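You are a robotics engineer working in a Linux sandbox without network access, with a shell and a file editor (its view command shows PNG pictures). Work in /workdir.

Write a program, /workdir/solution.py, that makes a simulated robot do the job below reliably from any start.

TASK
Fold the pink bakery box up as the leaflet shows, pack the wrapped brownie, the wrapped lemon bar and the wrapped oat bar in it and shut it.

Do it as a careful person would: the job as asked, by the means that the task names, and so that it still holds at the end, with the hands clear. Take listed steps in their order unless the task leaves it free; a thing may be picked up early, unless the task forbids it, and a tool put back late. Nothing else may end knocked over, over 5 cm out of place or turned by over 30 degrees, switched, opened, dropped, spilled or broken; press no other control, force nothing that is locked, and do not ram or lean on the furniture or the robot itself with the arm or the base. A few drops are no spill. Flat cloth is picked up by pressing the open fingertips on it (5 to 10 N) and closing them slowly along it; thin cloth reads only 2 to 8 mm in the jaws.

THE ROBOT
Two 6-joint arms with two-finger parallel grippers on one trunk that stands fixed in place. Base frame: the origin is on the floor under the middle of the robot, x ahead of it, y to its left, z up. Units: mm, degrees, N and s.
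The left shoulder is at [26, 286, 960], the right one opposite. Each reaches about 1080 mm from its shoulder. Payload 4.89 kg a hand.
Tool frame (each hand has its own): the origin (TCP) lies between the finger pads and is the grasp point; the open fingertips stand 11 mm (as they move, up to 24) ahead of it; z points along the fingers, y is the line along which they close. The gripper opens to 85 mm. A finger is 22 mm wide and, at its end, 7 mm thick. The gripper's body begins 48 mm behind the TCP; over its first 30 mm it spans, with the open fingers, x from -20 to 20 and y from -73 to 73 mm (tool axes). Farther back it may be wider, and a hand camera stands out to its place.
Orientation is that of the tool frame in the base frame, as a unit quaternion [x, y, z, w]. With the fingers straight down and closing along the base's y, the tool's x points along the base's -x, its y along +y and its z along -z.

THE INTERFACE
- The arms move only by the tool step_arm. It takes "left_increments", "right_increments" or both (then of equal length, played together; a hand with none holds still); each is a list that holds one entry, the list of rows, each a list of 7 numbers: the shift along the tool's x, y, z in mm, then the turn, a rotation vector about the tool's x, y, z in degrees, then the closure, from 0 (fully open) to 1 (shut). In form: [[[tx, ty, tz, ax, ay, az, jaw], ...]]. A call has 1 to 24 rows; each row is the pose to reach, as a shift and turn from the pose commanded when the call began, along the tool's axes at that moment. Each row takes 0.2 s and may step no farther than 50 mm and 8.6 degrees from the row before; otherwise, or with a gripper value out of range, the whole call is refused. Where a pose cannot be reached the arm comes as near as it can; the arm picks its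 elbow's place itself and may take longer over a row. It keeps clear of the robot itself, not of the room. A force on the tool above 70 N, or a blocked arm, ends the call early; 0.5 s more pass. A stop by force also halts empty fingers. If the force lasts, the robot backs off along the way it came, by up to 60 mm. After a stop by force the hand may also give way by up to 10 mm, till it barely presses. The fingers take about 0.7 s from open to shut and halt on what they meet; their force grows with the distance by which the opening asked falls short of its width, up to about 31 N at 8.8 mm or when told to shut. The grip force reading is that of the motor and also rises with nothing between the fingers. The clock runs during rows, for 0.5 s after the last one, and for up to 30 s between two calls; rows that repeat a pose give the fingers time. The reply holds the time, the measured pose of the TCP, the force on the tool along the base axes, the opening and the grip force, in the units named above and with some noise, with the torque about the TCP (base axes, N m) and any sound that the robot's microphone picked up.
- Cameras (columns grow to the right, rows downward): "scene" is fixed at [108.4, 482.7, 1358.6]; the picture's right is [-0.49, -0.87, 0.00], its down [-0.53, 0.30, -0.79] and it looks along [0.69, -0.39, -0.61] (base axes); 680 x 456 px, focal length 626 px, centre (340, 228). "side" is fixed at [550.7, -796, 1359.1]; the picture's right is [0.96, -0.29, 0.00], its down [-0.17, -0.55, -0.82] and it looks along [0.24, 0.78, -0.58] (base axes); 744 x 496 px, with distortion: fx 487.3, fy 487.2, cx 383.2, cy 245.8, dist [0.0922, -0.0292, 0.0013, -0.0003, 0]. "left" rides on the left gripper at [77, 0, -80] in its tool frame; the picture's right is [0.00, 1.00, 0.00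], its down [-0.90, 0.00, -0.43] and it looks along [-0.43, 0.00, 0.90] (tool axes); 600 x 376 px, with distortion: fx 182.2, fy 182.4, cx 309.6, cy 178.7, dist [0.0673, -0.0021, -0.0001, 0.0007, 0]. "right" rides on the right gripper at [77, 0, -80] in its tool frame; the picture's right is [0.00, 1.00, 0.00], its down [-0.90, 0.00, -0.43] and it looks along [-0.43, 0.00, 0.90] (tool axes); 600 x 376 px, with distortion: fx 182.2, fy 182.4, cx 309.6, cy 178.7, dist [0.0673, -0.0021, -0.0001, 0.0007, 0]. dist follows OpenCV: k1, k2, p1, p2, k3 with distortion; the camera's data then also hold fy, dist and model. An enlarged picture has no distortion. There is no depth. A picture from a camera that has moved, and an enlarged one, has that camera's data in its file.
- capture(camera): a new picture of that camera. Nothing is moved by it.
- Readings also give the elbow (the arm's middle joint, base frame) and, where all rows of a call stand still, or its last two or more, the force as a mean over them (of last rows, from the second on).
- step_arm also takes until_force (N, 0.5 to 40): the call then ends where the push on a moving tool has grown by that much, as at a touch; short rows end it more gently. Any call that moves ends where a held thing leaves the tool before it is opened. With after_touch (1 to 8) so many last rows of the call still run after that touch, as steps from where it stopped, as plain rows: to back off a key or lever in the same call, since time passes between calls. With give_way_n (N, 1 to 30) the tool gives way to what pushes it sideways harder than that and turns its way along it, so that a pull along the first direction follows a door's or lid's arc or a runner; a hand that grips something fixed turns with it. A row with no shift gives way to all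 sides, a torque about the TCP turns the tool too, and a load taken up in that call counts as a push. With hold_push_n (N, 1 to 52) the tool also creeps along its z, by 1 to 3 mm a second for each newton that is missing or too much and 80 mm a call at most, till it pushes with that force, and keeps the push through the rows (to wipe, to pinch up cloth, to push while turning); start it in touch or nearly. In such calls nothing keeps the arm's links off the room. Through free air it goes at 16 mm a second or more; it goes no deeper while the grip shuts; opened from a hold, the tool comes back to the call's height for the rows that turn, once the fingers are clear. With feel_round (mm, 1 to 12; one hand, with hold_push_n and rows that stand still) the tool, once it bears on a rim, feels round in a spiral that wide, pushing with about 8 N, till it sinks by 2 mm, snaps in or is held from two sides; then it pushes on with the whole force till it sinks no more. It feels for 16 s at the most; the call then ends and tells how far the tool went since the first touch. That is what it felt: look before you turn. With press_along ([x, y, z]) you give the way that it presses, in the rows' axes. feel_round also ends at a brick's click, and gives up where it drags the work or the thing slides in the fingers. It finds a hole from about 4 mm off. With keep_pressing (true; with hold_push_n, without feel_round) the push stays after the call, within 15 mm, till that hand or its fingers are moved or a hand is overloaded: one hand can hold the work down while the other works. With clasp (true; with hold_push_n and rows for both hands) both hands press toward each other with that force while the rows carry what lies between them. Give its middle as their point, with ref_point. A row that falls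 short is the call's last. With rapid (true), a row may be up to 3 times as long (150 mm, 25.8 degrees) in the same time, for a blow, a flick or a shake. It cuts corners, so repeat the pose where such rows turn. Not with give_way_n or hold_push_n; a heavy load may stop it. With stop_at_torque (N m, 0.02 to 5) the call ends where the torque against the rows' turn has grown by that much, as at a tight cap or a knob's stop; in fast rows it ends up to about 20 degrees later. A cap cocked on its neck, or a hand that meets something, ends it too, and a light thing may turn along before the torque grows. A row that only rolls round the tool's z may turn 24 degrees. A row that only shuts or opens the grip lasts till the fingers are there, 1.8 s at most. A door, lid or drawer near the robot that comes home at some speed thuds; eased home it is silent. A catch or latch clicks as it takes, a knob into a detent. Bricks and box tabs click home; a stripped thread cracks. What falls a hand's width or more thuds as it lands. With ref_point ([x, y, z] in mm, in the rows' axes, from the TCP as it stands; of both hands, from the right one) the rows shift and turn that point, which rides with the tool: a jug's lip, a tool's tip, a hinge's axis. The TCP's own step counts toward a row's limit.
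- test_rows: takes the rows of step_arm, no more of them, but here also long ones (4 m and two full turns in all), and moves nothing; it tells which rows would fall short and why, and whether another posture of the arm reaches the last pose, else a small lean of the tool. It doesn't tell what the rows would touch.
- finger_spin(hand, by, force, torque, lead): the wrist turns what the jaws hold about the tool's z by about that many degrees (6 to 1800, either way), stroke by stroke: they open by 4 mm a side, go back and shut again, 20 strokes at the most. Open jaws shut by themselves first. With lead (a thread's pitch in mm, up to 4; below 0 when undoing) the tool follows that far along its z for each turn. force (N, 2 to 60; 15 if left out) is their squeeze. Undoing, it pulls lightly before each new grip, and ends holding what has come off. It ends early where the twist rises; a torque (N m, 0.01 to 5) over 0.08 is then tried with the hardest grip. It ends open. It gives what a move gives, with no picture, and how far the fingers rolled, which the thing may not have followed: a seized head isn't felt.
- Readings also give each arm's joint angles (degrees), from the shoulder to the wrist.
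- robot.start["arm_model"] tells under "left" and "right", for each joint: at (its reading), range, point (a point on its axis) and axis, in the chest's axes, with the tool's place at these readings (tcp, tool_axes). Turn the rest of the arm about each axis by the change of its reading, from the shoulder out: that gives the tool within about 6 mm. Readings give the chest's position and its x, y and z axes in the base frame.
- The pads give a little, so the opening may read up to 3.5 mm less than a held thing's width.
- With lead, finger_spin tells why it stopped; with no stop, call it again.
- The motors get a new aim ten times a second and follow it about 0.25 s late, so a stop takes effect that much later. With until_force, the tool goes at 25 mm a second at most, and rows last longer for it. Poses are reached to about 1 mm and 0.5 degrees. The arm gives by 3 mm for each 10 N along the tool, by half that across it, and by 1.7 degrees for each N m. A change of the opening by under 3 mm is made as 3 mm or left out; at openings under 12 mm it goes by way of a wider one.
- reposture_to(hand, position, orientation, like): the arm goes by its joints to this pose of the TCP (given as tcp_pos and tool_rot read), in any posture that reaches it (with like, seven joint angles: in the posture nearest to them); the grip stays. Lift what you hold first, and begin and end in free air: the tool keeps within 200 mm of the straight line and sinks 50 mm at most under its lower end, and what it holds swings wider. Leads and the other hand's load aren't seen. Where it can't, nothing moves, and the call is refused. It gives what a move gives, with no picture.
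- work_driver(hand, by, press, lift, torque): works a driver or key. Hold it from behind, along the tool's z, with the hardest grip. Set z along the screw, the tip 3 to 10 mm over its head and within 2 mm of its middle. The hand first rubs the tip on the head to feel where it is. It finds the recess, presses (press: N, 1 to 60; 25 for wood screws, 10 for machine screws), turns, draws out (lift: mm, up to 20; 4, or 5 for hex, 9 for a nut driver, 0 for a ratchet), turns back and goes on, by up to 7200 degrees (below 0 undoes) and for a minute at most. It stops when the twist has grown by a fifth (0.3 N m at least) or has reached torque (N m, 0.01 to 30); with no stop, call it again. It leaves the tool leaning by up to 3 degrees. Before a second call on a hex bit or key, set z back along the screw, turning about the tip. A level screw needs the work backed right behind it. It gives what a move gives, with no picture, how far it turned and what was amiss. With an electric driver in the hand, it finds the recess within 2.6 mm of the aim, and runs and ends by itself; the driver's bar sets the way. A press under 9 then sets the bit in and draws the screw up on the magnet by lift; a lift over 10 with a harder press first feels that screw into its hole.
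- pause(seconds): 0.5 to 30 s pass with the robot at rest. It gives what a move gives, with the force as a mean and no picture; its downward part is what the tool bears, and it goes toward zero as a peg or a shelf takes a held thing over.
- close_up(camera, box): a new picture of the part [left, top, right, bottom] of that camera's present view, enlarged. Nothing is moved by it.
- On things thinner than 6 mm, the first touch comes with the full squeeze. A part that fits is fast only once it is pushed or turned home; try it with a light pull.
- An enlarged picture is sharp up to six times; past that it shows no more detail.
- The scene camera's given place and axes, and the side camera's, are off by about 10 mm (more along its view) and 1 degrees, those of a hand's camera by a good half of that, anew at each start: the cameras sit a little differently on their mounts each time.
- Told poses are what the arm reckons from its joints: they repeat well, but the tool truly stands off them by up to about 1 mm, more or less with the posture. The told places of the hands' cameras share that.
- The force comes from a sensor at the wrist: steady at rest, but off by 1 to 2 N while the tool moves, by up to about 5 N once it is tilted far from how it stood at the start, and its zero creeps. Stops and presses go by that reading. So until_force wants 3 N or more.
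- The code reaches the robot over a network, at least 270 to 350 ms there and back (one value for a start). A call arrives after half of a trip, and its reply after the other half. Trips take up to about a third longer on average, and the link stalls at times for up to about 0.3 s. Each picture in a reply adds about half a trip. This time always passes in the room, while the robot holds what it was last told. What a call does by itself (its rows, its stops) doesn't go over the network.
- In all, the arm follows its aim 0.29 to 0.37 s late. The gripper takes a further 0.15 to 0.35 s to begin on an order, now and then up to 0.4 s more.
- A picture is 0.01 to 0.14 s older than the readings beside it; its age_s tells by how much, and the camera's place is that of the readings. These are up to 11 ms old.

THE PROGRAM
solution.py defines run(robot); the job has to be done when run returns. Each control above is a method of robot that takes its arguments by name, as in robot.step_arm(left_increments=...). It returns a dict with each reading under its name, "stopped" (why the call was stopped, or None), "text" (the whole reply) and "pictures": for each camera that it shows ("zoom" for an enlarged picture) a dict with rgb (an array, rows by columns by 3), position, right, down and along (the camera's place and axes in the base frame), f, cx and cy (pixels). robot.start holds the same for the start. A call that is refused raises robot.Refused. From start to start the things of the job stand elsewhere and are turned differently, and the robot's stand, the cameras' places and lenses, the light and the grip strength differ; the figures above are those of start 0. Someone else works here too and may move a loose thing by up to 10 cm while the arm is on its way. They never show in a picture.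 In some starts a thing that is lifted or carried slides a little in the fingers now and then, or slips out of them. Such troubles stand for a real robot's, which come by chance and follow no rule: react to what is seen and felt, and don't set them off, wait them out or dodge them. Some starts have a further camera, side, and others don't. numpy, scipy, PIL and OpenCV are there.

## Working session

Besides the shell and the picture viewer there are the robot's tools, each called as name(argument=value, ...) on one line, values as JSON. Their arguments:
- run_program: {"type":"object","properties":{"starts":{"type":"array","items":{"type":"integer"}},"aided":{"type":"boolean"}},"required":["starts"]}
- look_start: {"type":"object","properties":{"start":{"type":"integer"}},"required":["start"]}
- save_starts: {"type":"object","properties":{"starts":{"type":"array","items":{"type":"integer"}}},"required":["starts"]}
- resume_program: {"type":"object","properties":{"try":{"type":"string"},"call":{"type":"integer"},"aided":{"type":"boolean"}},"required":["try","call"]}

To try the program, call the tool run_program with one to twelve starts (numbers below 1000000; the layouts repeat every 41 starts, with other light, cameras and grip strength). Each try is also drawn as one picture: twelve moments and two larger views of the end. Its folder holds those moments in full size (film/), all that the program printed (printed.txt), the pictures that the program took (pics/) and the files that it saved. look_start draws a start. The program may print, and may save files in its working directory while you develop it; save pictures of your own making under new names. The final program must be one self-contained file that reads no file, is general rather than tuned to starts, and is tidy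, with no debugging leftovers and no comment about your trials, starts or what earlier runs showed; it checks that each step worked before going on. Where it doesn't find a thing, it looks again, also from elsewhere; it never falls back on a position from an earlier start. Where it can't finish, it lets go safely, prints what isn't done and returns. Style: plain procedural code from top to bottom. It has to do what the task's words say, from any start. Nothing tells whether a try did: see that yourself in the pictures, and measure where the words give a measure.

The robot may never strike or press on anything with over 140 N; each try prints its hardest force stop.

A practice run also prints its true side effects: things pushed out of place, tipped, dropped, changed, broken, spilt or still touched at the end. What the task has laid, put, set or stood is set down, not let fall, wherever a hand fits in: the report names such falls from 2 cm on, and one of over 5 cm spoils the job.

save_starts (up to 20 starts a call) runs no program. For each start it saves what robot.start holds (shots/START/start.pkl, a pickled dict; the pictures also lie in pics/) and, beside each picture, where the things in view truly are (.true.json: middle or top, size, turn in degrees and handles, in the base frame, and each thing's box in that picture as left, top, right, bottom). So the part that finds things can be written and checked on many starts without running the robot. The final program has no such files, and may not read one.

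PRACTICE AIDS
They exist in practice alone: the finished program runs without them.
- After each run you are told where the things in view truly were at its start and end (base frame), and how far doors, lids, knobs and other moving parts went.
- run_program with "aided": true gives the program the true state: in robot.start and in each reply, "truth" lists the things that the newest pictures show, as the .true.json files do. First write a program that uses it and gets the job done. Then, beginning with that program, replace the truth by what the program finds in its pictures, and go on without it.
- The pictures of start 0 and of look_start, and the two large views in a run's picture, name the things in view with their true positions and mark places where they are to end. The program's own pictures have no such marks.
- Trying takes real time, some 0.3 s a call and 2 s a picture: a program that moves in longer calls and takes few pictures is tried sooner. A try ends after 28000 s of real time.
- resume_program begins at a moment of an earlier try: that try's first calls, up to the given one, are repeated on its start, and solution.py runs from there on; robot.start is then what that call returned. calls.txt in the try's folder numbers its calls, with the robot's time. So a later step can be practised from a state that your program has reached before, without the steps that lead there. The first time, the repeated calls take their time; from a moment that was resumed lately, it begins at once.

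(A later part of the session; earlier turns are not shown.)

View /tmp/ends.png

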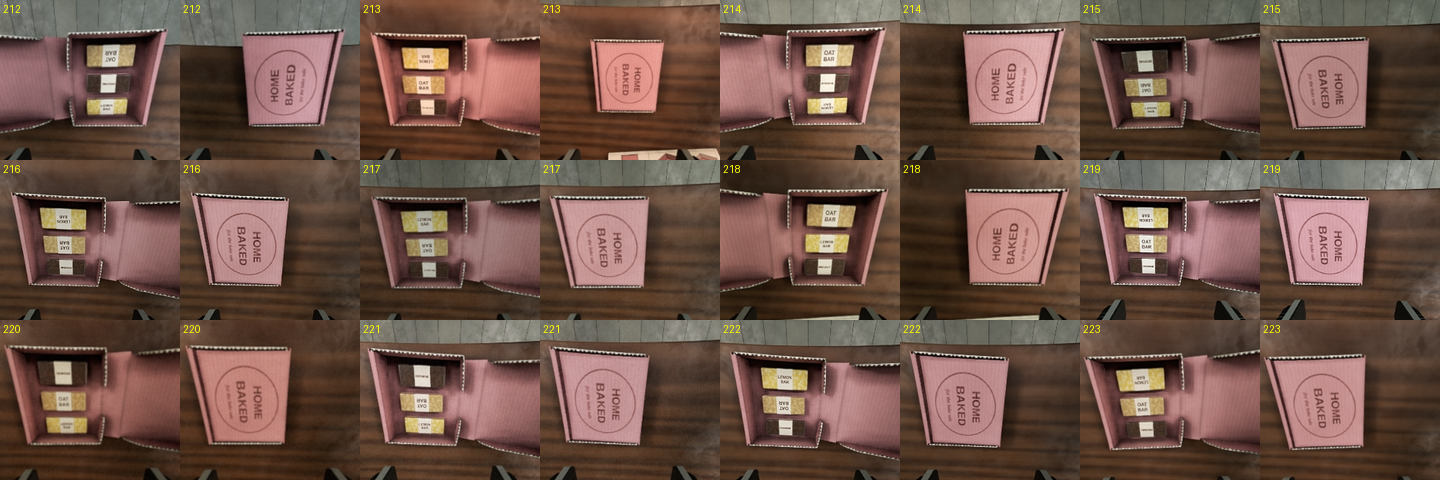

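run_program(starts=[224,225,226,227,228,229,230,231,232])

```text
start 224: the program ran to its end; ended at 924 s after 332 calls; force stops 0; side effects: none; picture: runs/051_start224/film.png
truly, at the start (base frame, mm): pink bakery box middle [721.0, -169.0, 741.0], turned 19.0 degrees; wrapped brownie middle [936.0, -368.0, 749.0], turned -130.0 degrees; pink bakery box inside top [720.0, -167.0, 743.0], turned 19.0 degrees; wrapped lemon bar middle [756.0, -475.0, 749.0], turned 139.0 degrees; wrapped oat bar middle [630.0, 335.0, 749.0], turned 96.0 degrees; pink bakery box left front ear middle [645.0, -313.0, 741.0], turned to -0.0 degrees (shut 90.0, open 0.0); pink bakery box left lid wing middle [547.0, 10.0, 741.0], turned to 0.0 degrees (shut 90.0, open 0.0); pink bakery box inner wall middle [776.0, -332.0, 741.0], turned to -0.0 degrees (shut 90.0, open 0.0); pink bakery box lid flap middle [618.0, 139.0, 741.0], turned to 0.0 degrees (shut 90.0, open 0.0); pink bakery box lid middle [650.0, 41.0, 741.0], turned to 0.0 degrees (shut 90.0, open 0.0); pink bakery box wall top middle [766.0, -304.0, 741.0], turned to -0.0 degrees (shut 90.0, open 0.0); pink bakery box front wall middle [757.0, -276.0, 741.0], turned to -0.0 degrees (shut 90.0, open 0.0); pink bakery box left side middle [609.0, -206.0, 741.0], turned to 0.0 degrees (shut 90.0, open 0.0); pink bakery box left back ear middle [573.0, -99.0, 741.0], turned to 0.0 degrees (shut 90.0, open 0.0); pink bakery box back wall middle [685.0, -61.0, 741.0], turned to -0.0 degrees (shut 90.0, open 0.0); pink bakery box right lid wing middle [751.0, 79.0, 741.0], turned to 0.0 degrees (shut 90.0, open 0.0)
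truly, at the end (base frame, mm): pink bakery box middle [702.0, -114.0, 741.0], turned 0.0 degrees; wrapped brownie middle [646.0, -112.0, 752.0], turned -90.0 degrees; pink bakery box inside top [702.0, -113.0, 743.0], turned 0.0 degrees; wrapped lemon bar middle [760.0, -113.0, 752.0], turned -91.0 degrees; wrapped oat bar middle [702.0, -115.0, 752.0], turned 90.0 degrees; pink bakery box lid middle [702.0, -107.0, 792.0], turned to 94.1 degrees (shut 90.0, open 0.0); pink bakery box back wall middle [702.0, -27.0, 768.0], turned to 87.8 degrees (shut 90.0, open 0.0); pink bakery box right back ear middle [765.0, -31.0, 768.0], turned to 89.5 degrees (shut 90.0, open 0.0); pink bakery box right lid wing middle [788.0, -110.0, 771.0], turned to 95.0 degrees (shut 90.0, open 0.0); pink bakery box wall top middle [703.0, -198.0, 794.0], turned to 93.6 degrees (shut 90.0, open 0.0); pink bakery box right side middle [794.0, -114.0, 768.0], turned to 89.7 degrees (shut 90.0, open 0.0); pink bakery box left back ear middle [640.0, -31.0, 768.0], turned to 89.5 degrees (shut 90.0, open 0.0); pink bakery box left lid wing middle [617.0, -110.0, 771.0], turned to 95.4 degrees (shut 90.0, open 0.0); pink bakery box left side middle [611.0, -115.0, 768.0], turned to 89.7 degrees (shut 90.0, open 0.0); pink bakery box lid flap middle [703.0, -190.0, 767.0], turned to 85.6 degrees (shut 90.0, open 0.0); pink bakery box inner wall middle [703.0, -194.0, 768.0], turned to 85.6 degrees (shut 90.0, open 0.0)
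truly, parts that move: pink bakery box left front ear turns from 90 (shut) to 0 (open) degrees: -0 at the start, -26 to 146.1 on the way, 89.6 at the end; pink bakery box left lid wing turns from 90 (shut) to 0 (open) degrees: 0 at the start, 0 to 160.2 on the way, 95.4 at the end; pink bakery box inner wall turns from 90 (shut) to 0 (open) degrees: -0 at the start, -0.4 to 109.3 on the way, 85.6 at the end; pink bakery box lid flap turns from 90 (shut) to 0 (open) degrees: 0 at the start, 0 to 101.9 on the way, 85.6 at the end; pink bakery box lid turns from 90 (shut) to 0 (open) degrees: 0 at the start, -0.9 to 94.1 on the way, 94.1 at the end; pink bakery box wall top turns from 90 (shut) to 0 (open) degrees: -0 at the start, -0.1 to 96.2 on the way, 93.6 at the end; pink bakery box front wall turns from 90 (shut) to 0 (open) degrees: -0 at the start, -0.1 to 90.8 on the way, 89.5 at the end; pink bakery box left side turns from 90 (shut) to 0 (open) degrees: 0 at the start, 0 to 145.5 on the way, 89.7 at the end
The box is folded, packed and shut.

start 225: the program ran to its end; ended at 934 s after 334 calls; force stops 0; side effects: none; picture: runs/051_start225/film.png
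truly, at the start (base frame, mm): pink bakery box middle [751.0, 19.0, 741.0], turned 166.0 degrees; wrapped brownie middle [625.0, -408.0, 749.0], turned -177.0 degrees; pink bakery box inside top [751.0, 18.0, 743.0], turned 166.0 degrees; wrapped lemon bar middle [744.0, -475.0, 749.0], turned 79.0 degrees; wrapped oat bar middle [667.0, 417.0, 749.0], turned 146.0 degrees; pink bakery box lid flap middle [673.0, -296.0, 741.0], turned to 0.0 degrees (shut 90.0, open 0.0); pink bakery box lid middle [698.0, -195.0, 741.0], turned to 0.0 degrees (shut 90.0, open 0.0); pink bakery box left lid wing middle [801.0, -225.0, 741.0], turned to 0.0 degrees (shut 90.0, open 0.0); pink bakery box right lid wing middle [592.0, -173.0, 741.0], turned to 0.0 degrees (shut 90.0, open 0.0); pink bakery box right side middle [637.0, 48.0, 741.0], turned to 0.0 degrees (shut 90.0, open 0.0); pink bakery box right front ear middle [664.0, 157.0, 741.0], turned to -0.0 degrees (shut 90.0, open 0.0); pink bakery box back wall middle [724.0, -91.0, 741.0], turned to -0.0 degrees (shut 90.0, open 0.0); pink bakery box right back ear middle [610.0, -61.0, 741.0], turned to 0.0 degrees (shut 90.0, open 0.0); pink bakery box left back ear middle [839.0, -119.0, 741.0], turned to 0.0 degrees (shut 90.0, open 0.0); pink bakery box front wall middle [779.0, 129.0, 741.0], turned to -0.0 degrees (shut 90.0, open 0.0); pink bakery box wall top middle [786.0, 158.0, 741.0], turned to -0.0 degrees (shut 90.0, open 0.0)
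truly, at the end (base frame, mm): pink bakery box middle [704.0, 107.0, 741.0], turned -178.0 degrees; wrapped brownie middle [762.0, 113.0, 752.0], turned -87.0 degrees; pink bakery box inside top [704.0, 106.0, 743.0], turned -178.0 degrees; wrapped lemon bar middle [705.0, 111.0, 752.0], turned 91.0 degrees; wrapped oat bar middle [649.0, 104.0, 752.0], turned 92.0 degrees; pink bakery box lid middle [704.0, 100.0, 792.0], turned to 93.8 degrees (shut 90.0, open 0.0); pink bakery box back wall middle [706.0, 20.0, 768.0], turned to 87.7 degrees (shut 90.0, open 0.0); pink bakery box left back ear middle [768.0, 26.0, 768.0], turned to 89.5 degrees (shut 90.0, open 0.0); pink bakery box left lid wing middle [789.0, 106.0, 772.0], turned to 94.6 degrees (shut 90.0, open 0.0); pink bakery box wall top middle [701.0, 191.0, 794.0], turned to 93.9 degrees (shut 90.0, open 0.0); pink bakery box left side middle [795.0, 110.0, 768.0], turned to 89.7 degrees (shut 90.0, open 0.0); pink bakery box right back ear middle [644.0, 22.0, 768.0], turned to 89.5 degrees (shut 90.0, open 0.0); pink bakery box right lid wing middle [619.0, 101.0, 772.0], turned to 95.1 degrees (shut 90.0, open 0.0); pink bakery box right side middle [612.0, 105.0, 768.0], turned to 89.9 degrees (shut 90.0, open 0.0); pink bakery box lid flap middle [701.0, 183.0, 768.0], turned to 85.9 degrees (shut 90.0, open 0.0); pink bakery box inner wall middle [701.0, 187.0, 768.0], turned to 85.4 degrees (shut 90.0, open 0.0)
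truly, parts that move: pink bakery box lid flap turns from 90 (shut) to 0 (open) degrees: 0 at the start, 0 to 104.5 on the way, 85.9 at the end; pink bakery box lid turns from 90 (shut) to 0 (open) degrees: 0 at the start, -1.1 to 93.8 on the way, 93.8 at the end; pink bakery box left lid wing turns from 90 (shut) to 0 (open) degrees: 0 at the start, 0 to 158.9 on the way, 94.6 at the end; pink bakery box right lid wing turns from 90 (shut) to 0 (open) degrees: 0 at the start, 0 to 159.7 on the way, 95.1 at the end; pink bakery box right side turns from 90 (shut) to 0 (open) degrees: 0 at the start, 0 to 146.6 on the way, 89.9 at the end; pink bakery box right front ear turns from 90 (shut) to 0 (open) degrees: -0 at the start, -27.9 to 145.5 on the way, 89.6 at the end; pink bakery box back wall turns from 90 (shut) to 0 (open) degrees: -0 at the start, -1 to 90.5 on the way, 87.7 at the end; pink bakery box right back ear turns from 90 (shut) to 0 (open) degrees: 0 at the start, -27.9 to 147.7 on the way, 89.5 at the end
The box is folded, packed and shut.

start 226: the program ran to its end; ended at 1008 s after 363 calls; force stops 0; side effects: none; picture: runs/051_start226/film.png
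truly, at the start (base frame, mm): pink bakery box middle [730.0, -130.0, 741.0], turned 31.0 degrees; wrapped brownie middle [641.0, -402.0, 749.0], turned 135.0 degrees; pink bakery box inside top [729.0, -128.0, 743.0], turned 31.0 degrees; wrapped lemon bar middle [946.0, -366.0, 749.0], turned -29.0 degrees; wrapped oat bar middle [668.0, 384.0, 749.0], turned -138.0 degrees; pink bakery box lid flap middle [564.0, 150.0, 741.0], turned to 0.0 degrees (shut 90.0, open 0.0); pink bakery box lid middle [617.0, 61.0, 741.0], turned to -0.0 degrees (shut 90.0, open 0.0); pink bakery box left lid wing middle [522.0, 9.0, 741.0], turned to 0.0 degrees (shut 90.0, open 0.0); pink bakery box right lid wing middle [708.0, 119.0, 741.0], turned to 0.0 degrees (shut 90.0, open 0.0); pink bakery box back wall middle [672.0, -32.0, 741.0], turned to -0.0 degrees (shut 90.0, open 0.0); pink bakery box left back ear middle [571.0, -93.0, 741.0], turned to 0.0 degrees (shut 90.0, open 0.0); pink bakery box left front ear middle [686.0, -287.0, 741.0], turned to -0.0 degrees (shut 90.0, open 0.0); pink bakery box right back ear middle [774.0, 27.0, 741.0], turned to 0.0 degrees (shut 90.0, open 0.0); pink bakery box left side middle [628.0, -190.0, 741.0], turned to 0.0 degrees (shut 90.0, open 0.0); pink bakery box wall top middle [803.0, -253.0, 741.0], turned to -0.0 degrees (shut 90.0, open 0.0); pink bakery box inner wall middle [818.0, -278.0, 741.0], turned to -0.0 degrees (shut 90.0, open 0.0)
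truly, at the end (base frame, mm): pink bakery box middle [727.0, -106.0, 741.0], turned 0.0 degrees; wrapped brownie middle [671.0, -104.0, 752.0], turned -89.0 degrees; wrapped lemon bar middle [784.0, -102.0, 752.0], turned 89.0 degrees; wrapped oat bar middle [727.0, -108.0, 752.0], turned 90.0 degrees; pink bakery box lid middle [727.0, -99.0, 793.0], turned to 93.7 degrees (shut 90.0, open 0.0); pink bakery box back wall middle [727.0, -18.0, 768.0], turned to 87.7 degrees (shut 90.0, open 0.0); pink bakery box right back ear middle [790.0, -23.0, 768.0], turned to 89.5 degrees (shut 90.0, open 0.0); pink bakery box right lid wing middle [813.0, -102.0, 772.0], turned to 94.3 degrees (shut 90.0, open 0.0); pink bakery box wall top middle [727.0, -189.0, 794.0], turned to 92.4 degrees (shut 90.0, open 0.0); pink bakery box right side middle [819.0, -106.0, 768.0], turned to 89.6 degrees (shut 90.0, open 0.0); pink bakery box left back ear middle [665.0, -22.0, 768.0], turned to 89.5 degrees (shut 90.0, open 0.0); pink bakery box left lid wing middle [642.0, -102.0, 772.0], turned to 94.4 degrees (shut 90.0, open 0.0); pink bakery box left side middle [635.0, -106.0, 768.0], turned to 89.6 degrees (shut 90.0, open 0.0); pink bakery box lid flap middle [727.0, -181.0, 768.0], turned to 86.1 degrees (shut 90.0, open 0.0); pink bakery box inner wall middle [727.0, -186.0, 768.0], turned to 86.8 degrees (shut 90.0, open 0.0); pink bakery box front wall middle [727.0, -193.0, 768.0], turned to 89.5 degrees (shut 90.0, open 0.0)
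truly, parts that move: pink bakery box lid flap turns from 90 (shut) to 0 (open) degrees: 0 at the start, 0 to 103.1 on the way, 86.1 at the end; pink bakery box lid turns from 90 (shut) to 0 (open) degrees: -0 at the start, -1 to 93.7 on the way, 93.7 at the end; pink bakery box left lid wing turns from 90 (shut) to 0 (open) degrees: 0 at the start, 0 to 158.5 on the way, 94.4 at the end; pink bakery box right lid wing turns from 90 (shut) to 0 (open) degrees: 0 at the start, 0 to 158.4 on the way, 94.3 at the end; pink bakery box back wall turns from 90 (shut) to 0 (open) degrees: -0 at the start, -0.9 to 90.5 on the way, 87.7 at the end; pink bakery box left back ear turns from 90 (shut) to 0 (open) degrees: 0 at the start, -26.6 to 145.7 on the way, 89.5 at the end; pink bakery box left front ear turns from 90 (shut) to 0 (open) degrees: -0 at the start, -26.7 to 144.5 on the way, 89.6 at the end; pink bakery box right back ear turns from 90 (shut) to 0 (open) degrees: 0 at the start, -22.7 to 143.3 on the way, 89.5 at the end
The box is folded, packed and shut.

start 227: the program ran to its end; ended at 1090 s after 409 calls; force stops 0; side effects: none; picture: runs/051_start227/film.png
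truly, at the start (base frame, mm): pink bakery box middle [699.0, -182.0, 741.0], turned 29.0 degrees; wrapped brownie middle [605.0, -554.0, 749.0], turned -60.0 degrees; pink bakery box inside top [698.0, -180.0, 743.0], turned 29.0 degrees; wrapped lemon bar middle [776.0, -450.0, 749.0], turned -28.0 degrees; wrapped oat bar middle [820.0, 254.0, 749.0], turned -107.0 degrees; pink bakery box left front ear middle [651.0, -338.0, 741.0], turned to -0.0 degrees (shut 90.0, open 0.0); pink bakery box left side middle [596.0, -240.0, 741.0], turned to 0.0 degrees (shut 90.0, open 0.0); pink bakery box lid flap middle [540.0, 101.0, 741.0], turned to 0.0 degrees (shut 90.0, open 0.0); pink bakery box lid middle [590.0, 11.0, 741.0], turned to -0.0 degrees (shut 90.0, open 0.0); pink bakery box right lid wing middle [682.0, 67.0, 741.0], turned to 0.0 degrees (shut 90.0, open 0.0); pink bakery box left lid wing middle [495.0, -38.0, 741.0], turned to 0.0 degrees (shut 90.0, open 0.0); pink bakery box left back ear middle [541.0, -141.0, 741.0], turned to 0.0 degrees (shut 90.0, open 0.0); pink bakery box front wall middle [754.0, -280.0, 741.0], turned to -0.0 degrees (shut 90.0, open 0.0); pink bakery box wall top middle [769.0, -307.0, 741.0], turned to -0.0 degrees (shut 90.0, open 0.0); pink bakery box inner wall middle [783.0, -332.0, 741.0], turned to -0.0 degrees (shut 90.0, open 0.0); pink bakery box back wall middle [643.0, -83.0, 741.0], turned to -0.0 degrees (shut 90.0, open 0.0)
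truly, at the end (base frame, mm): pink bakery box middle [728.0, -108.0, 741.0], turned 1.0 degrees; wrapped brownie middle [728.0, -109.0, 752.0], turned 91.0 degrees; pink bakery box inside top [728.0, -106.0, 743.0], turned 1.0 degrees; wrapped lemon bar middle [672.0, -109.0, 752.0], turned 92.0 degrees; wrapped oat bar middle [785.0, -108.0, 752.0], turned 90.0 degrees; pink bakery box lid middle [728.0, -101.0, 792.0], turned to 94.0 degrees (shut 90.0, open 0.0); pink bakery box back wall middle [727.0, -20.0, 768.0], turned to 87.7 degrees (shut 90.0, open 0.0); pink bakery box right back ear middle [789.0, -24.0, 768.0], turned to 89.5 degrees (shut 90.0, open 0.0); pink bakery box left back ear middle [664.0, -25.0, 768.0], turned to 89.5 degrees (shut 90.0, open 0.0); pink bakery box right lid wing middle [813.0, -103.0, 771.0], turned to 95.0 degrees (shut 90.0, open 0.0); pink bakery box right side middle [819.0, -107.0, 768.0], turned to 89.7 degrees (shut 90.0, open 0.0); pink bakery box left lid wing middle [642.0, -105.0, 771.0], turned to 95.2 degrees (shut 90.0, open 0.0); pink bakery box left side middle [636.0, -109.0, 768.0], turned to 89.6 degrees (shut 90.0, open 0.0); pink bakery box wall top middle [729.0, -192.0, 794.0], turned to 92.9 degrees (shut 90.0, open 0.0); pink bakery box inner wall middle [728.0, -188.0, 768.0], turned to 86.4 degrees (shut 90.0, open 0.0); pink bakery box right front ear middle [791.0, -191.0, 768.0], turned to 89.6 degrees (shut 90.0, open 0.0)
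truly, parts that move: pink bakery box left front ear turns from 90 (shut) to 0 (open) degrees: -0 at the start, -26.8 to 144.3 on the way, 89.6 at the end; pink bakery box left side turns from 90 (shut) to 0 (open) degrees: 0 at the start, 0 to 145.8 on the way, 89.6 at the end; pink bakery box lid flap turns from 90 (shut) to 0 (open) degrees: 0 at the start, 0 to 101.4 on the way, 85.8 at the end; pink bakery box lid turns from 90 (shut) to 0 (open) degrees: -0 at the start, -1 to 94 on the way, 94 at the end; pink bakery box right lid wing turns from 90 (shut) to 0 (open) degrees: 0 at the start, 0 to 160.2 on the way, 95 at the end; pink bakery box left lid wing turns from 90 (shut) to 0 (open) degrees: 0 at the start, 0 to 160.6 on the way, 95.2 at the end; pink bakery box left back ear turns from 90 (shut) to 0 (open) degrees: 0 at the start, -26.8 to 147.9 on the way, 89.5 at the end; pink bakery box front wall turns from 90 (shut) to 0 (open) degrees: -0 at the start, -0.1 to 90.9 on the way, 89.5 at the end
The box is folded, packed and shut.

start 228: the program ran to its end; ended at 955 s after 357 calls; force stops 0; side effects: none; picture: runs/051_start228/film.png
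truly, at the start (base frame, mm): pink bakery box middle [733.0, 96.0, 741.0], turned 168.0 degrees; wrapped brownie middle [623.0, -316.0, 749.0], turned 38.0 degrees; pink bakery box inside top [732.0, 94.0, 743.0], turned 168.0 degrees; wrapped lemon bar middle [816.0, -327.0, 749.0], turned 162.0 degrees; wrapped oat bar middle [736.0, 380.0, 749.0], turned 11.0 degrees; pink bakery box inner wall middle [769.0, 265.0, 741.0], turned to -0.0 degrees (shut 90.0, open 0.0); pink bakery box right front ear middle [641.0, 231.0, 741.0], turned to -0.0 degrees (shut 90.0, open 0.0); pink bakery box wall top middle [763.0, 236.0, 741.0], turned to -0.0 degrees (shut 90.0, open 0.0); pink bakery box front wall middle [757.0, 207.0, 741.0], turned to -0.0 degrees (shut 90.0, open 0.0); pink bakery box lid flap middle [665.0, -222.0, 741.0], turned to 0.0 degrees (shut 90.0, open 0.0); pink bakery box lid middle [686.0, -121.0, 741.0], turned to 0.0 degrees (shut 90.0, open 0.0); pink bakery box right lid wing middle [580.0, -101.0, 741.0], turned to 0.0 degrees (shut 90.0, open 0.0); pink bakery box right side middle [617.0, 121.0, 741.0], turned to 0.0 degrees (shut 90.0, open 0.0); pink bakery box left front ear middle [872.0, 181.0, 741.0], turned to -0.0 degrees (shut 90.0, open 0.0); pink bakery box left lid wing middle [791.0, -146.0, 741.0], turned to 0.0 degrees (shut 90.0, open 0.0); pink bakery box back wall middle [709.0, -15.0, 741.0], turned to -0.0 degrees (shut 90.0, open 0.0)
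truly, at the end (base frame, mm): pink bakery box middle [708.0, 110.0, 741.0], turned -178.0 degrees; wrapped brownie middle [709.0, 110.0, 752.0], turned 92.0 degrees; pink bakery box inside top [708.0, 108.0, 743.0], turned -178.0 degrees; wrapped lemon bar middle [766.0, 116.0, 752.0], turned -87.0 degrees; wrapped oat bar middle [653.0, 110.0, 752.0], turned -89.0 degrees; pink bakery box lid middle [708.0, 103.0, 792.0], turned to 94.2 degrees (shut 90.0, open 0.0); pink bakery box back wall middle [711.0, 22.0, 768.0], turned to 87.8 degrees (shut 90.0, open 0.0); pink bakery box left back ear middle [773.0, 28.0, 768.0], turned to 89.5 degrees (shut 90.0, open 0.0); pink bakery box left lid wing middle [794.0, 108.0, 771.0], turned to 94.6 degrees (shut 90.0, open 0.0); pink bakery box wall top middle [705.0, 193.0, 794.0], turned to 93.1 degrees (shut 90.0, open 0.0); pink bakery box left side middle [800.0, 113.0, 768.0], turned to 89.6 degrees (shut 90.0, open 0.0); pink bakery box right back ear middle [649.0, 24.0, 768.0], turned to 89.5 degrees (shut 90.0, open 0.0); pink bakery box right lid wing middle [623.0, 102.0, 771.0], turned to 95.3 degrees (shut 90.0, open 0.0); pink bakery box right side middle [616.0, 106.0, 768.0], turned to 89.7 degrees (shut 90.0, open 0.0); pink bakery box lid flap middle [705.0, 185.0, 767.0], turned to 85.5 degrees (shut 90.0, open 0.0); pink bakery box inner wall middle [705.0, 189.0, 768.0], turned to 86.1 degrees (shut 90.0, open 0.0)
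truly, parts that move: pink bakery box inner wall turns from 90 (shut) to 0 (open) degrees: -0 at the start, -0 to 115.1 on the way, 86.1 at the end; pink bakery box right front ear turns from 90 (shut) to 0 (open) degrees: -0 at the start, -28.1 to 147.3 on the way, 89.6 at the end; pink bakery box wall top turns from 90 (shut) to 0 (open) degrees: -0 at the start, -0 to 95.1 on the way, 93.1 at the end; pink bakery box front wall turns from 90 (shut) to 0 (open) degrees: -0 at the start, -0.1 to 90.8 on the way, 89.5 at the end; pink bakery box lid flap turns from 90 (shut) to 0 (open) degrees: 0 at the start, 0 to 103.3 on the way, 85.5 at the end; pink bakery box lid turns from 90 (shut) to 0 (open) degrees: 0 at the start, -1.2 to 94.2 on the way, 94.2 at the end; pink bakery box right lid wing turns from 90 (shut) to 0 (open) degrees: 0 at the start, 0 to 161 on the way, 95.3 at the end; pink bakery box right side turns from 90 (shut) to 0 (open) degrees: 0 at the start, 0 to 146.9 on the way, 89.7 at the end
The box is folded, packed and shut.

start 229: the program ran to its end; ended at 970 s after 361 calls; force stops 0; side effects: none; picture: runs/051_start229/film.png
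truly, at the start (base frame, mm): pink bakery box middle [774.0, -93.0, 741.0], turned 10.0 degrees; wrapped brownie middle [736.0, -413.0, 749.0], turned 174.0 degrees; pink bakery box inside top [774.0, -91.0, 743.0], turned 10.0 degrees; wrapped lemon bar middle [913.0, -370.0, 749.0], turned -176.0 degrees; wrapped oat bar middle [994.0, 360.0, 749.0], turned 56.0 degrees; pink bakery box left front ear middle [677.0, -223.0, 741.0], turned to -0.0 degrees (shut 90.0, open 0.0); pink bakery box left side middle [658.0, -113.0, 741.0], turned to 0.0 degrees (shut 90.0, open 0.0); pink bakery box left lid wing middle [631.0, 111.0, 741.0], turned to 0.0 degrees (shut 90.0, open 0.0); pink bakery box lid middle [737.0, 125.0, 741.0], turned to 0.0 degrees (shut 90.0, open 0.0); pink bakery box lid flap middle [720.0, 227.0, 741.0], turned to 0.0 degrees (shut 90.0, open 0.0); pink bakery box inner wall middle [803.0, -263.0, 741.0], turned to -0.0 degrees (shut 90.0, open 0.0); pink bakery box wall top middle [798.0, -234.0, 741.0], turned to -0.0 degrees (shut 90.0, open 0.0); pink bakery box front wall middle [793.0, -204.0, 741.0], turned to -0.0 degrees (shut 90.0, open 0.0); pink bakery box left back ear middle [639.0, -2.0, 741.0], turned to 0.0 degrees (shut 90.0, open 0.0); pink bakery box back wall middle [755.0, 19.0, 741.0], turned to -0.0 degrees (shut 90.0, open 0.0); pink bakery box right lid wing middle [843.0, 147.0, 741.0], turned to 0.0 degrees (shut 90.0, open 0.0)
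truly, at the end (base frame, mm): pink bakery box middle [703.0, -104.0, 741.0], turned 1.0 degrees; wrapped brownie middle [646.0, -104.0, 752.0], turned -89.0 degrees; pink bakery box inside top [703.0, -103.0, 743.0], turned 1.0 degrees; wrapped lemon bar middle [759.0, -102.0, 752.0], turned -89.0 degrees; wrapped oat bar middle [703.0, -103.0, 752.0], turned -89.0 degrees; pink bakery box lid middle [702.0, -97.0, 791.0], turned to 94.5 degrees (shut 90.0, open 0.0); pink bakery box back wall middle [701.0, -17.0, 768.0], turned to 87.8 degrees (shut 90.0, open 0.0); pink bakery box right back ear middle [764.0, -20.0, 768.0], turned to 89.5 degrees (shut 90.0, open 0.0); pink bakery box right lid wing middle [788.0, -99.0, 770.0], turned to 94.3 degrees (shut 90.0, open 0.0); pink bakery box wall top middle [704.0, -188.0, 794.0], turned to 93.0 degrees (shut 90.0, open 0.0); pink bakery box right side middle [794.0, -103.0, 768.0], turned to 89.7 degrees (shut 90.0, open 0.0); pink bakery box left back ear middle [639.0, -22.0, 768.0], turned to 89.5 degrees (shut 90.0, open 0.0); pink bakery box left lid wing middle [617.0, -101.0, 770.0], turned to 93.3 degrees (shut 90.0, open 0.0); pink bakery box left side middle [611.0, -105.0, 768.0], turned to 89.7 degrees (shut 90.0, open 0.0); pink bakery box lid flap middle [703.0, -179.0, 766.0], turned to 85.2 degrees (shut 90.0, open 0.0); pink bakery box inner wall middle [703.0, -184.0, 768.0], turned to 86.3 degrees (shut 90.0, open 0.0)
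truly, parts that move: pink bakery box left front ear turns from 90 (shut) to 0 (open) degrees: -0 at the start, -24.6 to 146.1 on the way, 89.6 at the end; pink bakery box left side turns from 90 (shut) to 0 (open) degrees: 0 at the start, 0 to 145.1 on the way, 89.7 at the end; pink bakery box left lid wing turns from 90 (shut) to 0 (open) degrees: 0 at the start, 0 to 157.7 on the way, 93.3 at the end; pink bakery box lid turns from 90 (shut) to 0 (open) degrees: 0 at the start, -1 to 94.6 on the way, 94.5 at the end; pink bakery box lid flap turns from 90 (shut) to 0 (open) degrees: 0 at the start, 0 to 99.9 on the way, 85.2 at the end; pink bakery box inner wall turns from 90 (shut) to 0 (open) degrees: -0 at the start, -0 to 121.5 on the way, 86.3 at the end; pink bakery box wall top turns from 90 (shut) to 0 (open) degrees: -0 at the start, -0 to 93.8 on the way, 93 at the end; pink bakery box front wall turns from 90 (shut) to 0 (open) degrees: -0 at the start, -0.1 to 91 on the way, 89.5 at the end
The box is folded, packed and shut.

start 230: the program ran to its end; ended at 1008 s after 382 calls; force stops 0; side effects: none; picture: runs/051_start230/film.png
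truly, at the start (base frame, mm): pink bakery box middle [762.0, 64.0, 741.0], turned -177.0 degrees; wrapped brownie middle [720.0, -383.0, 749.0], turned -151.0 degrees; pink bakery box inside top [762.0, 63.0, 743.0], turned -177.0 degrees; wrapped lemon bar middle [860.0, -390.0, 749.0], turned 106.0 degrees; wrapped oat bar middle [918.0, 296.0, 749.0], turned -100.0 degrees; pink bakery box right front ear middle [638.0, 170.0, 741.0], turned to -0.0 degrees (shut 90.0, open 0.0); pink bakery box right lid wing middle [668.0, -166.0, 741.0], turned to 0.0 degrees (shut 90.0, open 0.0); pink bakery box right side middle [644.0, 57.0, 741.0], turned to 0.0 degrees (shut 90.0, open 0.0); pink bakery box lid flap middle [782.0, -260.0, 741.0], turned to 0.0 degrees (shut 90.0, open 0.0); pink bakery box lid middle [776.0, -157.0, 741.0], turned to 0.0 degrees (shut 90.0, open 0.0); pink bakery box front wall middle [755.0, 177.0, 741.0], turned to -0.0 degrees (shut 90.0, open 0.0); pink bakery box wall top middle [754.0, 207.0, 741.0], turned to -0.0 degrees (shut 90.0, open 0.0); pink bakery box right back ear middle [651.0, -55.0, 741.0], turned to 0.0 degrees (shut 90.0, open 0.0); pink bakery box inner wall middle [752.0, 237.0, 741.0], turned to -0.0 degrees (shut 90.0, open 0.0); pink bakery box back wall middle [769.0, -49.0, 741.0], turned to -0.0 degrees (shut 90.0, open 0.0); pink bakery box left lid wing middle [883.0, -153.0, 741.0], turned to 0.0 degrees (shut 90.0, open 0.0)
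truly, at the end (base frame, mm): pink bakery box middle [704.0, 99.0, 741.0], turned -179.0 degrees; wrapped brownie middle [706.0, 100.0, 752.0], turned -89.0 degrees; pink bakery box inside top [704.0, 98.0, 743.0], turned -179.0 degrees; wrapped lemon bar middle [762.0, 101.0, 752.0], turned -89.0 degrees; wrapped oat bar middle [649.0, 95.0, 752.0], turned 90.0 degrees; pink bakery box lid middle [704.0, 92.0, 791.0], turned to 94.5 degrees (shut 90.0, open 0.0); pink bakery box back wall middle [706.0, 12.0, 768.0], turned to 87.8 degrees (shut 90.0, open 0.0); pink bakery box left back ear middle [768.0, 17.0, 768.0], turned to 89.5 degrees (shut 90.0, open 0.0); pink bakery box left lid wing middle [789.0, 97.0, 770.0], turned to 94.8 degrees (shut 90.0, open 0.0); pink bakery box wall top middle [702.0, 183.0, 794.0], turned to 91.3 degrees (shut 90.0, open 0.0); pink bakery box left side middle [796.0, 101.0, 768.0], turned to 89.7 degrees (shut 90.0, open 0.0); pink bakery box right lid wing middle [619.0, 93.0, 771.0], turned to 95.6 degrees (shut 90.0, open 0.0); pink bakery box right side middle [612.0, 98.0, 768.0], turned to 89.7 degrees (shut 90.0, open 0.0); pink bakery box lid flap middle [703.0, 175.0, 766.0], turned to 85.2 degrees (shut 90.0, open 0.0); pink bakery box inner wall middle [703.0, 179.0, 768.0], turned to 87.9 degrees (shut 90.0, open 0.0); pink bakery box front wall middle [702.0, 186.0, 768.0], turned to 89.5 degrees (shut 90.0, open 0.0)
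truly, parts that move: pink bakery box right front ear turns from 90 (shut) to 0 (open) degrees: -0 at the start, -31 to 146.4 on the way, 89.6 at the end; pink bakery box right lid wing turns from 90 (shut) to 0 (open) degrees: 0 at the start, 0 to 161.5 on the way, 95.6 at the end; pink bakery box right side turns from 90 (shut) to 0 (open) degrees: 0 at the start, 0 to 147.5 on the way, 89.7 at the end; pink bakery box lid flap turns from 90 (shut) to 0 (open) degrees: 0 at the start, 0 to 98.5 on the way, 85.2 at the end; pink bakery box lid turns from 90 (shut) to 0 (open) degrees: 0 at the start, -0.9 to 94.5 on the way, 94.5 at the end; pink bakery box front wall turns from 90 (shut) to 0 (open) degrees: -0 at the start, -0 to 91 on the way, 89.5 at the end; pink bakery box wall top turns from 90 (shut) to 0 (open) degrees: -0 at the start, -0 to 95.1 on the way, 91.3 at the end; pink bakery box right back ear turns from 90 (shut) to 0 (open) degrees: 0 at the start, -30.9 to 145.7 on the way, 89.5 at the end
a bar was not where it had been seen.
The box is folded, packed and shut.

start 231: the program ran to its end; ended at 935 s after 324 calls; force stops 0; side effects: none; picture: runs/051_start231/film.png
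truly, at the start (base frame, mm): pink bakery box middle [811.0, -173.0, 741.0], turned 2.0 degrees; wrapped brownie middle [962.0, -421.0, 749.0], turned -61.0 degrees; pink bakery box inside top [811.0, -171.0, 743.0], turned 2.0 degrees; wrapped lemon bar middle [807.0, -493.0, 749.0], turned -152.0 degrees; wrapped oat bar middle [806.0, 301.0, 749.0], turned 175.0 degrees; pink bakery box left front ear middle [697.0, -290.0, 741.0], turned to -0.0 degrees (shut 90.0, open 0.0); pink bakery box left lid wing middle [696.0, 48.0, 741.0], turned to 0.0 degrees (shut 90.0, open 0.0); pink bakery box left side middle [693.0, -177.0, 741.0], turned to 0.0 degrees (shut 90.0, open 0.0); pink bakery box inner wall middle [817.0, -346.0, 741.0], turned to -0.0 degrees (shut 90.0, open 0.0); pink bakery box wall top middle [816.0, -316.0, 741.0], turned to -0.0 degrees (shut 90.0, open 0.0); pink bakery box front wall middle [815.0, -286.0, 741.0], turned to -0.0 degrees (shut 90.0, open 0.0); pink bakery box lid flap middle [800.0, 151.0, 741.0], turned to 0.0 degrees (shut 90.0, open 0.0); pink bakery box left back ear middle [689.0, -65.0, 741.0], turned to 0.0 degrees (shut 90.0, open 0.0); pink bakery box lid middle [804.0, 48.0, 741.0], turned to 0.0 degrees (shut 90.0, open 0.0)
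truly, at the end (base frame, mm): pink bakery box middle [707.0, -110.0, 741.0], turned 0.0 degrees; wrapped brownie middle [766.0, -109.0, 752.0], turned 90.0 degrees; pink bakery box inside top [707.0, -109.0, 743.0], turned 0.0 degrees; wrapped lemon bar middle [653.0, -110.0, 752.0], turned -90.0 degrees; wrapped oat bar middle [710.0, -111.0, 752.0], turned 90.0 degrees; pink bakery box lid middle [707.0, -103.0, 791.0], turned to 94.5 degrees (shut 90.0, open 0.0); pink bakery box wall top middle [706.0, -194.0, 794.0], turned to 92.8 degrees (shut 90.0, open 0.0); pink bakery box right lid wing middle [792.0, -106.0, 771.0], turned to 94.7 degrees (shut 90.0, open 0.0); pink bakery box right side middle [798.0, -111.0, 768.0], turned to 89.7 degrees (shut 90.0, open 0.0); pink bakery box inner wall middle [706.0, -190.0, 768.0], turned to 86.4 degrees (shut 90.0, open 0.0); pink bakery box lid flap middle [706.0, -186.0, 766.0], turned to 85.3 degrees (shut 90.0, open 0.0); pink bakery box back wall middle [707.0, -23.0, 768.0], turned to 87.8 degrees (shut 90.0, open 0.0); pink bakery box front wall middle [706.0, -197.0, 768.0], turned to 89.5 degrees (shut 90.0, open 0.0); pink bakery box right back ear middle [770.0, -27.0, 768.0], turned to 89.5 degrees (shut 90.0, open 0.0); pink bakery box right front ear middle [769.0, -194.0, 768.0], turned to 89.6 degrees (shut 90.0, open 0.0); pink bakery box left lid wing middle [621.0, -105.0, 771.0], turned to 94.5 degrees (shut 90.0, open 0.0)
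truly, parts that move: pink bakery box left front ear turns from 90 (shut) to 0 (open) degrees: -0 at the start, -27.9 to 145 on the way, 89.6 at the end; pink bakery box left lid wing turns from 90 (shut) to 0 (open) degrees: 0 at the start, 0 to 159.2 on the way, 94.5 at the end; pink bakery box left side turns from 90 (shut) to 0 (open) degrees: 0 at the start, 0 to 146.6 on the way, 89.7 at the end; pink bakery box inner wall turns from 90 (shut) to 0 (open) degrees: -0 at the start, -0 to 121.5 on the way, 86.4 at the end; pink bakery box wall top turns from 90 (shut) to 0 (open) degrees: -0 at the start, -0 to 95.1 on the way, 92.8 at the end; pink bakery box front wall turns from 90 (shut) to 0 (open) degrees: -0 at the start, -0 to 90.8 on the way, 89.5 at the end; pink bakery box lid flap turns from 90 (shut) to 0 (open) degrees: 0 at the start, 0 to 101.9 on the way, 85.3 at the end; pink bakery box left back ear turns from 90 (shut) to 0 (open) degrees: 0 at the start, -27.9 to 145.8 on the way, 89.5 at the end
The box is folded, packed and shut.

start 232: the program ran to its end; ended at 1110 s after 403 calls; force stops 0; side effects: none; picture: runs/051_start232/film.png
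truly, at the start (base frame, mm): pink bakery box middle [774.0, -91.0, 741.0], turned -5.0 degrees; wrapped brownie middle [708.0, -362.0, 749.0], turned -150.0 degrees; pink bakery box inside top [774.0, -90.0, 743.0], turned -5.0 degrees; wrapped lemon bar middle [907.0, -420.0, 749.0], turned 102.0 degrees; wrapped oat bar middle [652.0, 375.0, 749.0], turned 153.0 degrees; pink bakery box left front ear middle [647.0, -194.0, 741.0], turned to -0.0 degrees (shut 90.0, open 0.0); pink bakery box left lid wing middle [686.0, 142.0, 741.0], turned to 0.0 degrees (shut 90.0, open 0.0); pink bakery box left back ear middle [666.0, 31.0, 741.0], turned to 0.0 degrees (shut 90.0, open 0.0); pink bakery box inner wall middle [760.0, -263.0, 741.0], turned to -0.0 degrees (shut 90.0, open 0.0); pink bakery box wall top middle [762.0, -234.0, 741.0], turned to -0.0 degrees (shut 90.0, open 0.0); pink bakery box front wall middle [765.0, -204.0, 741.0], turned to -0.0 degrees (shut 90.0, open 0.0); pink bakery box left side middle [656.0, -81.0, 741.0], turned to 0.0 degrees (shut 90.0, open 0.0); pink bakery box lid middle [793.0, 129.0, 741.0], turned to 0.0 degrees (shut 90.0, open 0.0); pink bakery box back wall middle [784.0, 22.0, 741.0], turned to -0.0 degrees (shut 90.0, open 0.0); pink bakery box lid flap middle [801.0, 232.0, 741.0], turned to 0.0 degrees (shut 90.0, open 0.0)
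truly, at the end (base frame, mm): pink bakery box middle [729.0, -107.0, 741.0], turned 0.0 degrees; wrapped brownie middle [674.0, -107.0, 752.0], turned -89.0 degrees; pink bakery box inside top [729.0, -105.0, 743.0], turned 0.0 degrees; wrapped lemon bar middle [787.0, -105.0, 752.0], turned -91.0 degrees; wrapped oat bar middle [730.0, -109.0, 752.0], turned 90.0 degrees; pink bakery box lid middle [729.0, -100.0, 791.0], turned to 94.5 degrees (shut 90.0, open 0.0); pink bakery box back wall middle [730.0, -19.0, 768.0], turned to 87.8 degrees (shut 90.0, open 0.0); pink bakery box right back ear middle [792.0, -24.0, 768.0], turned to 89.5 degrees (shut 90.0, open 0.0); pink bakery box left back ear middle [667.0, -23.0, 768.0], turned to 89.5 degrees (shut 90.0, open 0.0); pink bakery box right lid wing middle [814.0, -103.0, 771.0], turned to 95.7 degrees (shut 90.0, open 0.0); pink bakery box right side middle [821.0, -108.0, 768.0], turned to 89.7 degrees (shut 90.0, open 0.0); pink bakery box left lid wing middle [644.0, -102.0, 770.0], turned to 94.2 degrees (shut 90.0, open 0.0); pink bakery box left side middle [637.0, -107.0, 768.0], turned to 89.7 degrees (shut 90.0, open 0.0); pink bakery box wall top middle [729.0, -191.0, 794.0], turned to 93.6 degrees (shut 90.0, open 0.0); pink bakery box lid flap middle [729.0, -182.0, 766.0], turned to 85.2 degrees (shut 90.0, open 0.0); pink bakery box inner wall middle [729.0, -187.0, 768.0], turned to 85.6 degrees (shut 90.0, open 0.0)
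truly, parts that move: pink bakery box left front ear turns from 90 (shut) to 0 (open) degrees: -0 at the start, -27.9 to 145.7 on the way, 89.6 at the end; pink bakery box left lid wing turns from 90 (shut) to 0 (open) degrees: 0 at the start, 0 to 158.2 on the way, 94.2 at the end; pink bakery box left back ear turns from 90 (shut) to 0 (open) degrees: 0 at the start, -27.9 to 145.3 on the way, 89.5 at the end; pink bakery box inner wall turns from 90 (shut) to 0 (open) degrees: -0 at the start, -0.4 to 109.4 on the way, 85.6 at the end; pink bakery box wall top turns from 90 (shut) to 0 (open) degrees: -0 at the start, -0 to 96.5 on the way, 93.6 at the end; pink bakery box front wall turns from 90 (shut) to 0 (open) degrees: -0 at the start, -0 to 90.8 on the way, 89.5 at the end; pink bakery box left side turns from 90 (shut) to 0 (open) degrees: 0 at the start, 0 to 146.4 on the way, 89.7 at the end; pink bakery box lid turns from 90 (shut) to 0 (open) degrees: 0 at the start, -1 to 94.5 on the way, 94.5 at the end
The box is folded, packed and shut.
```

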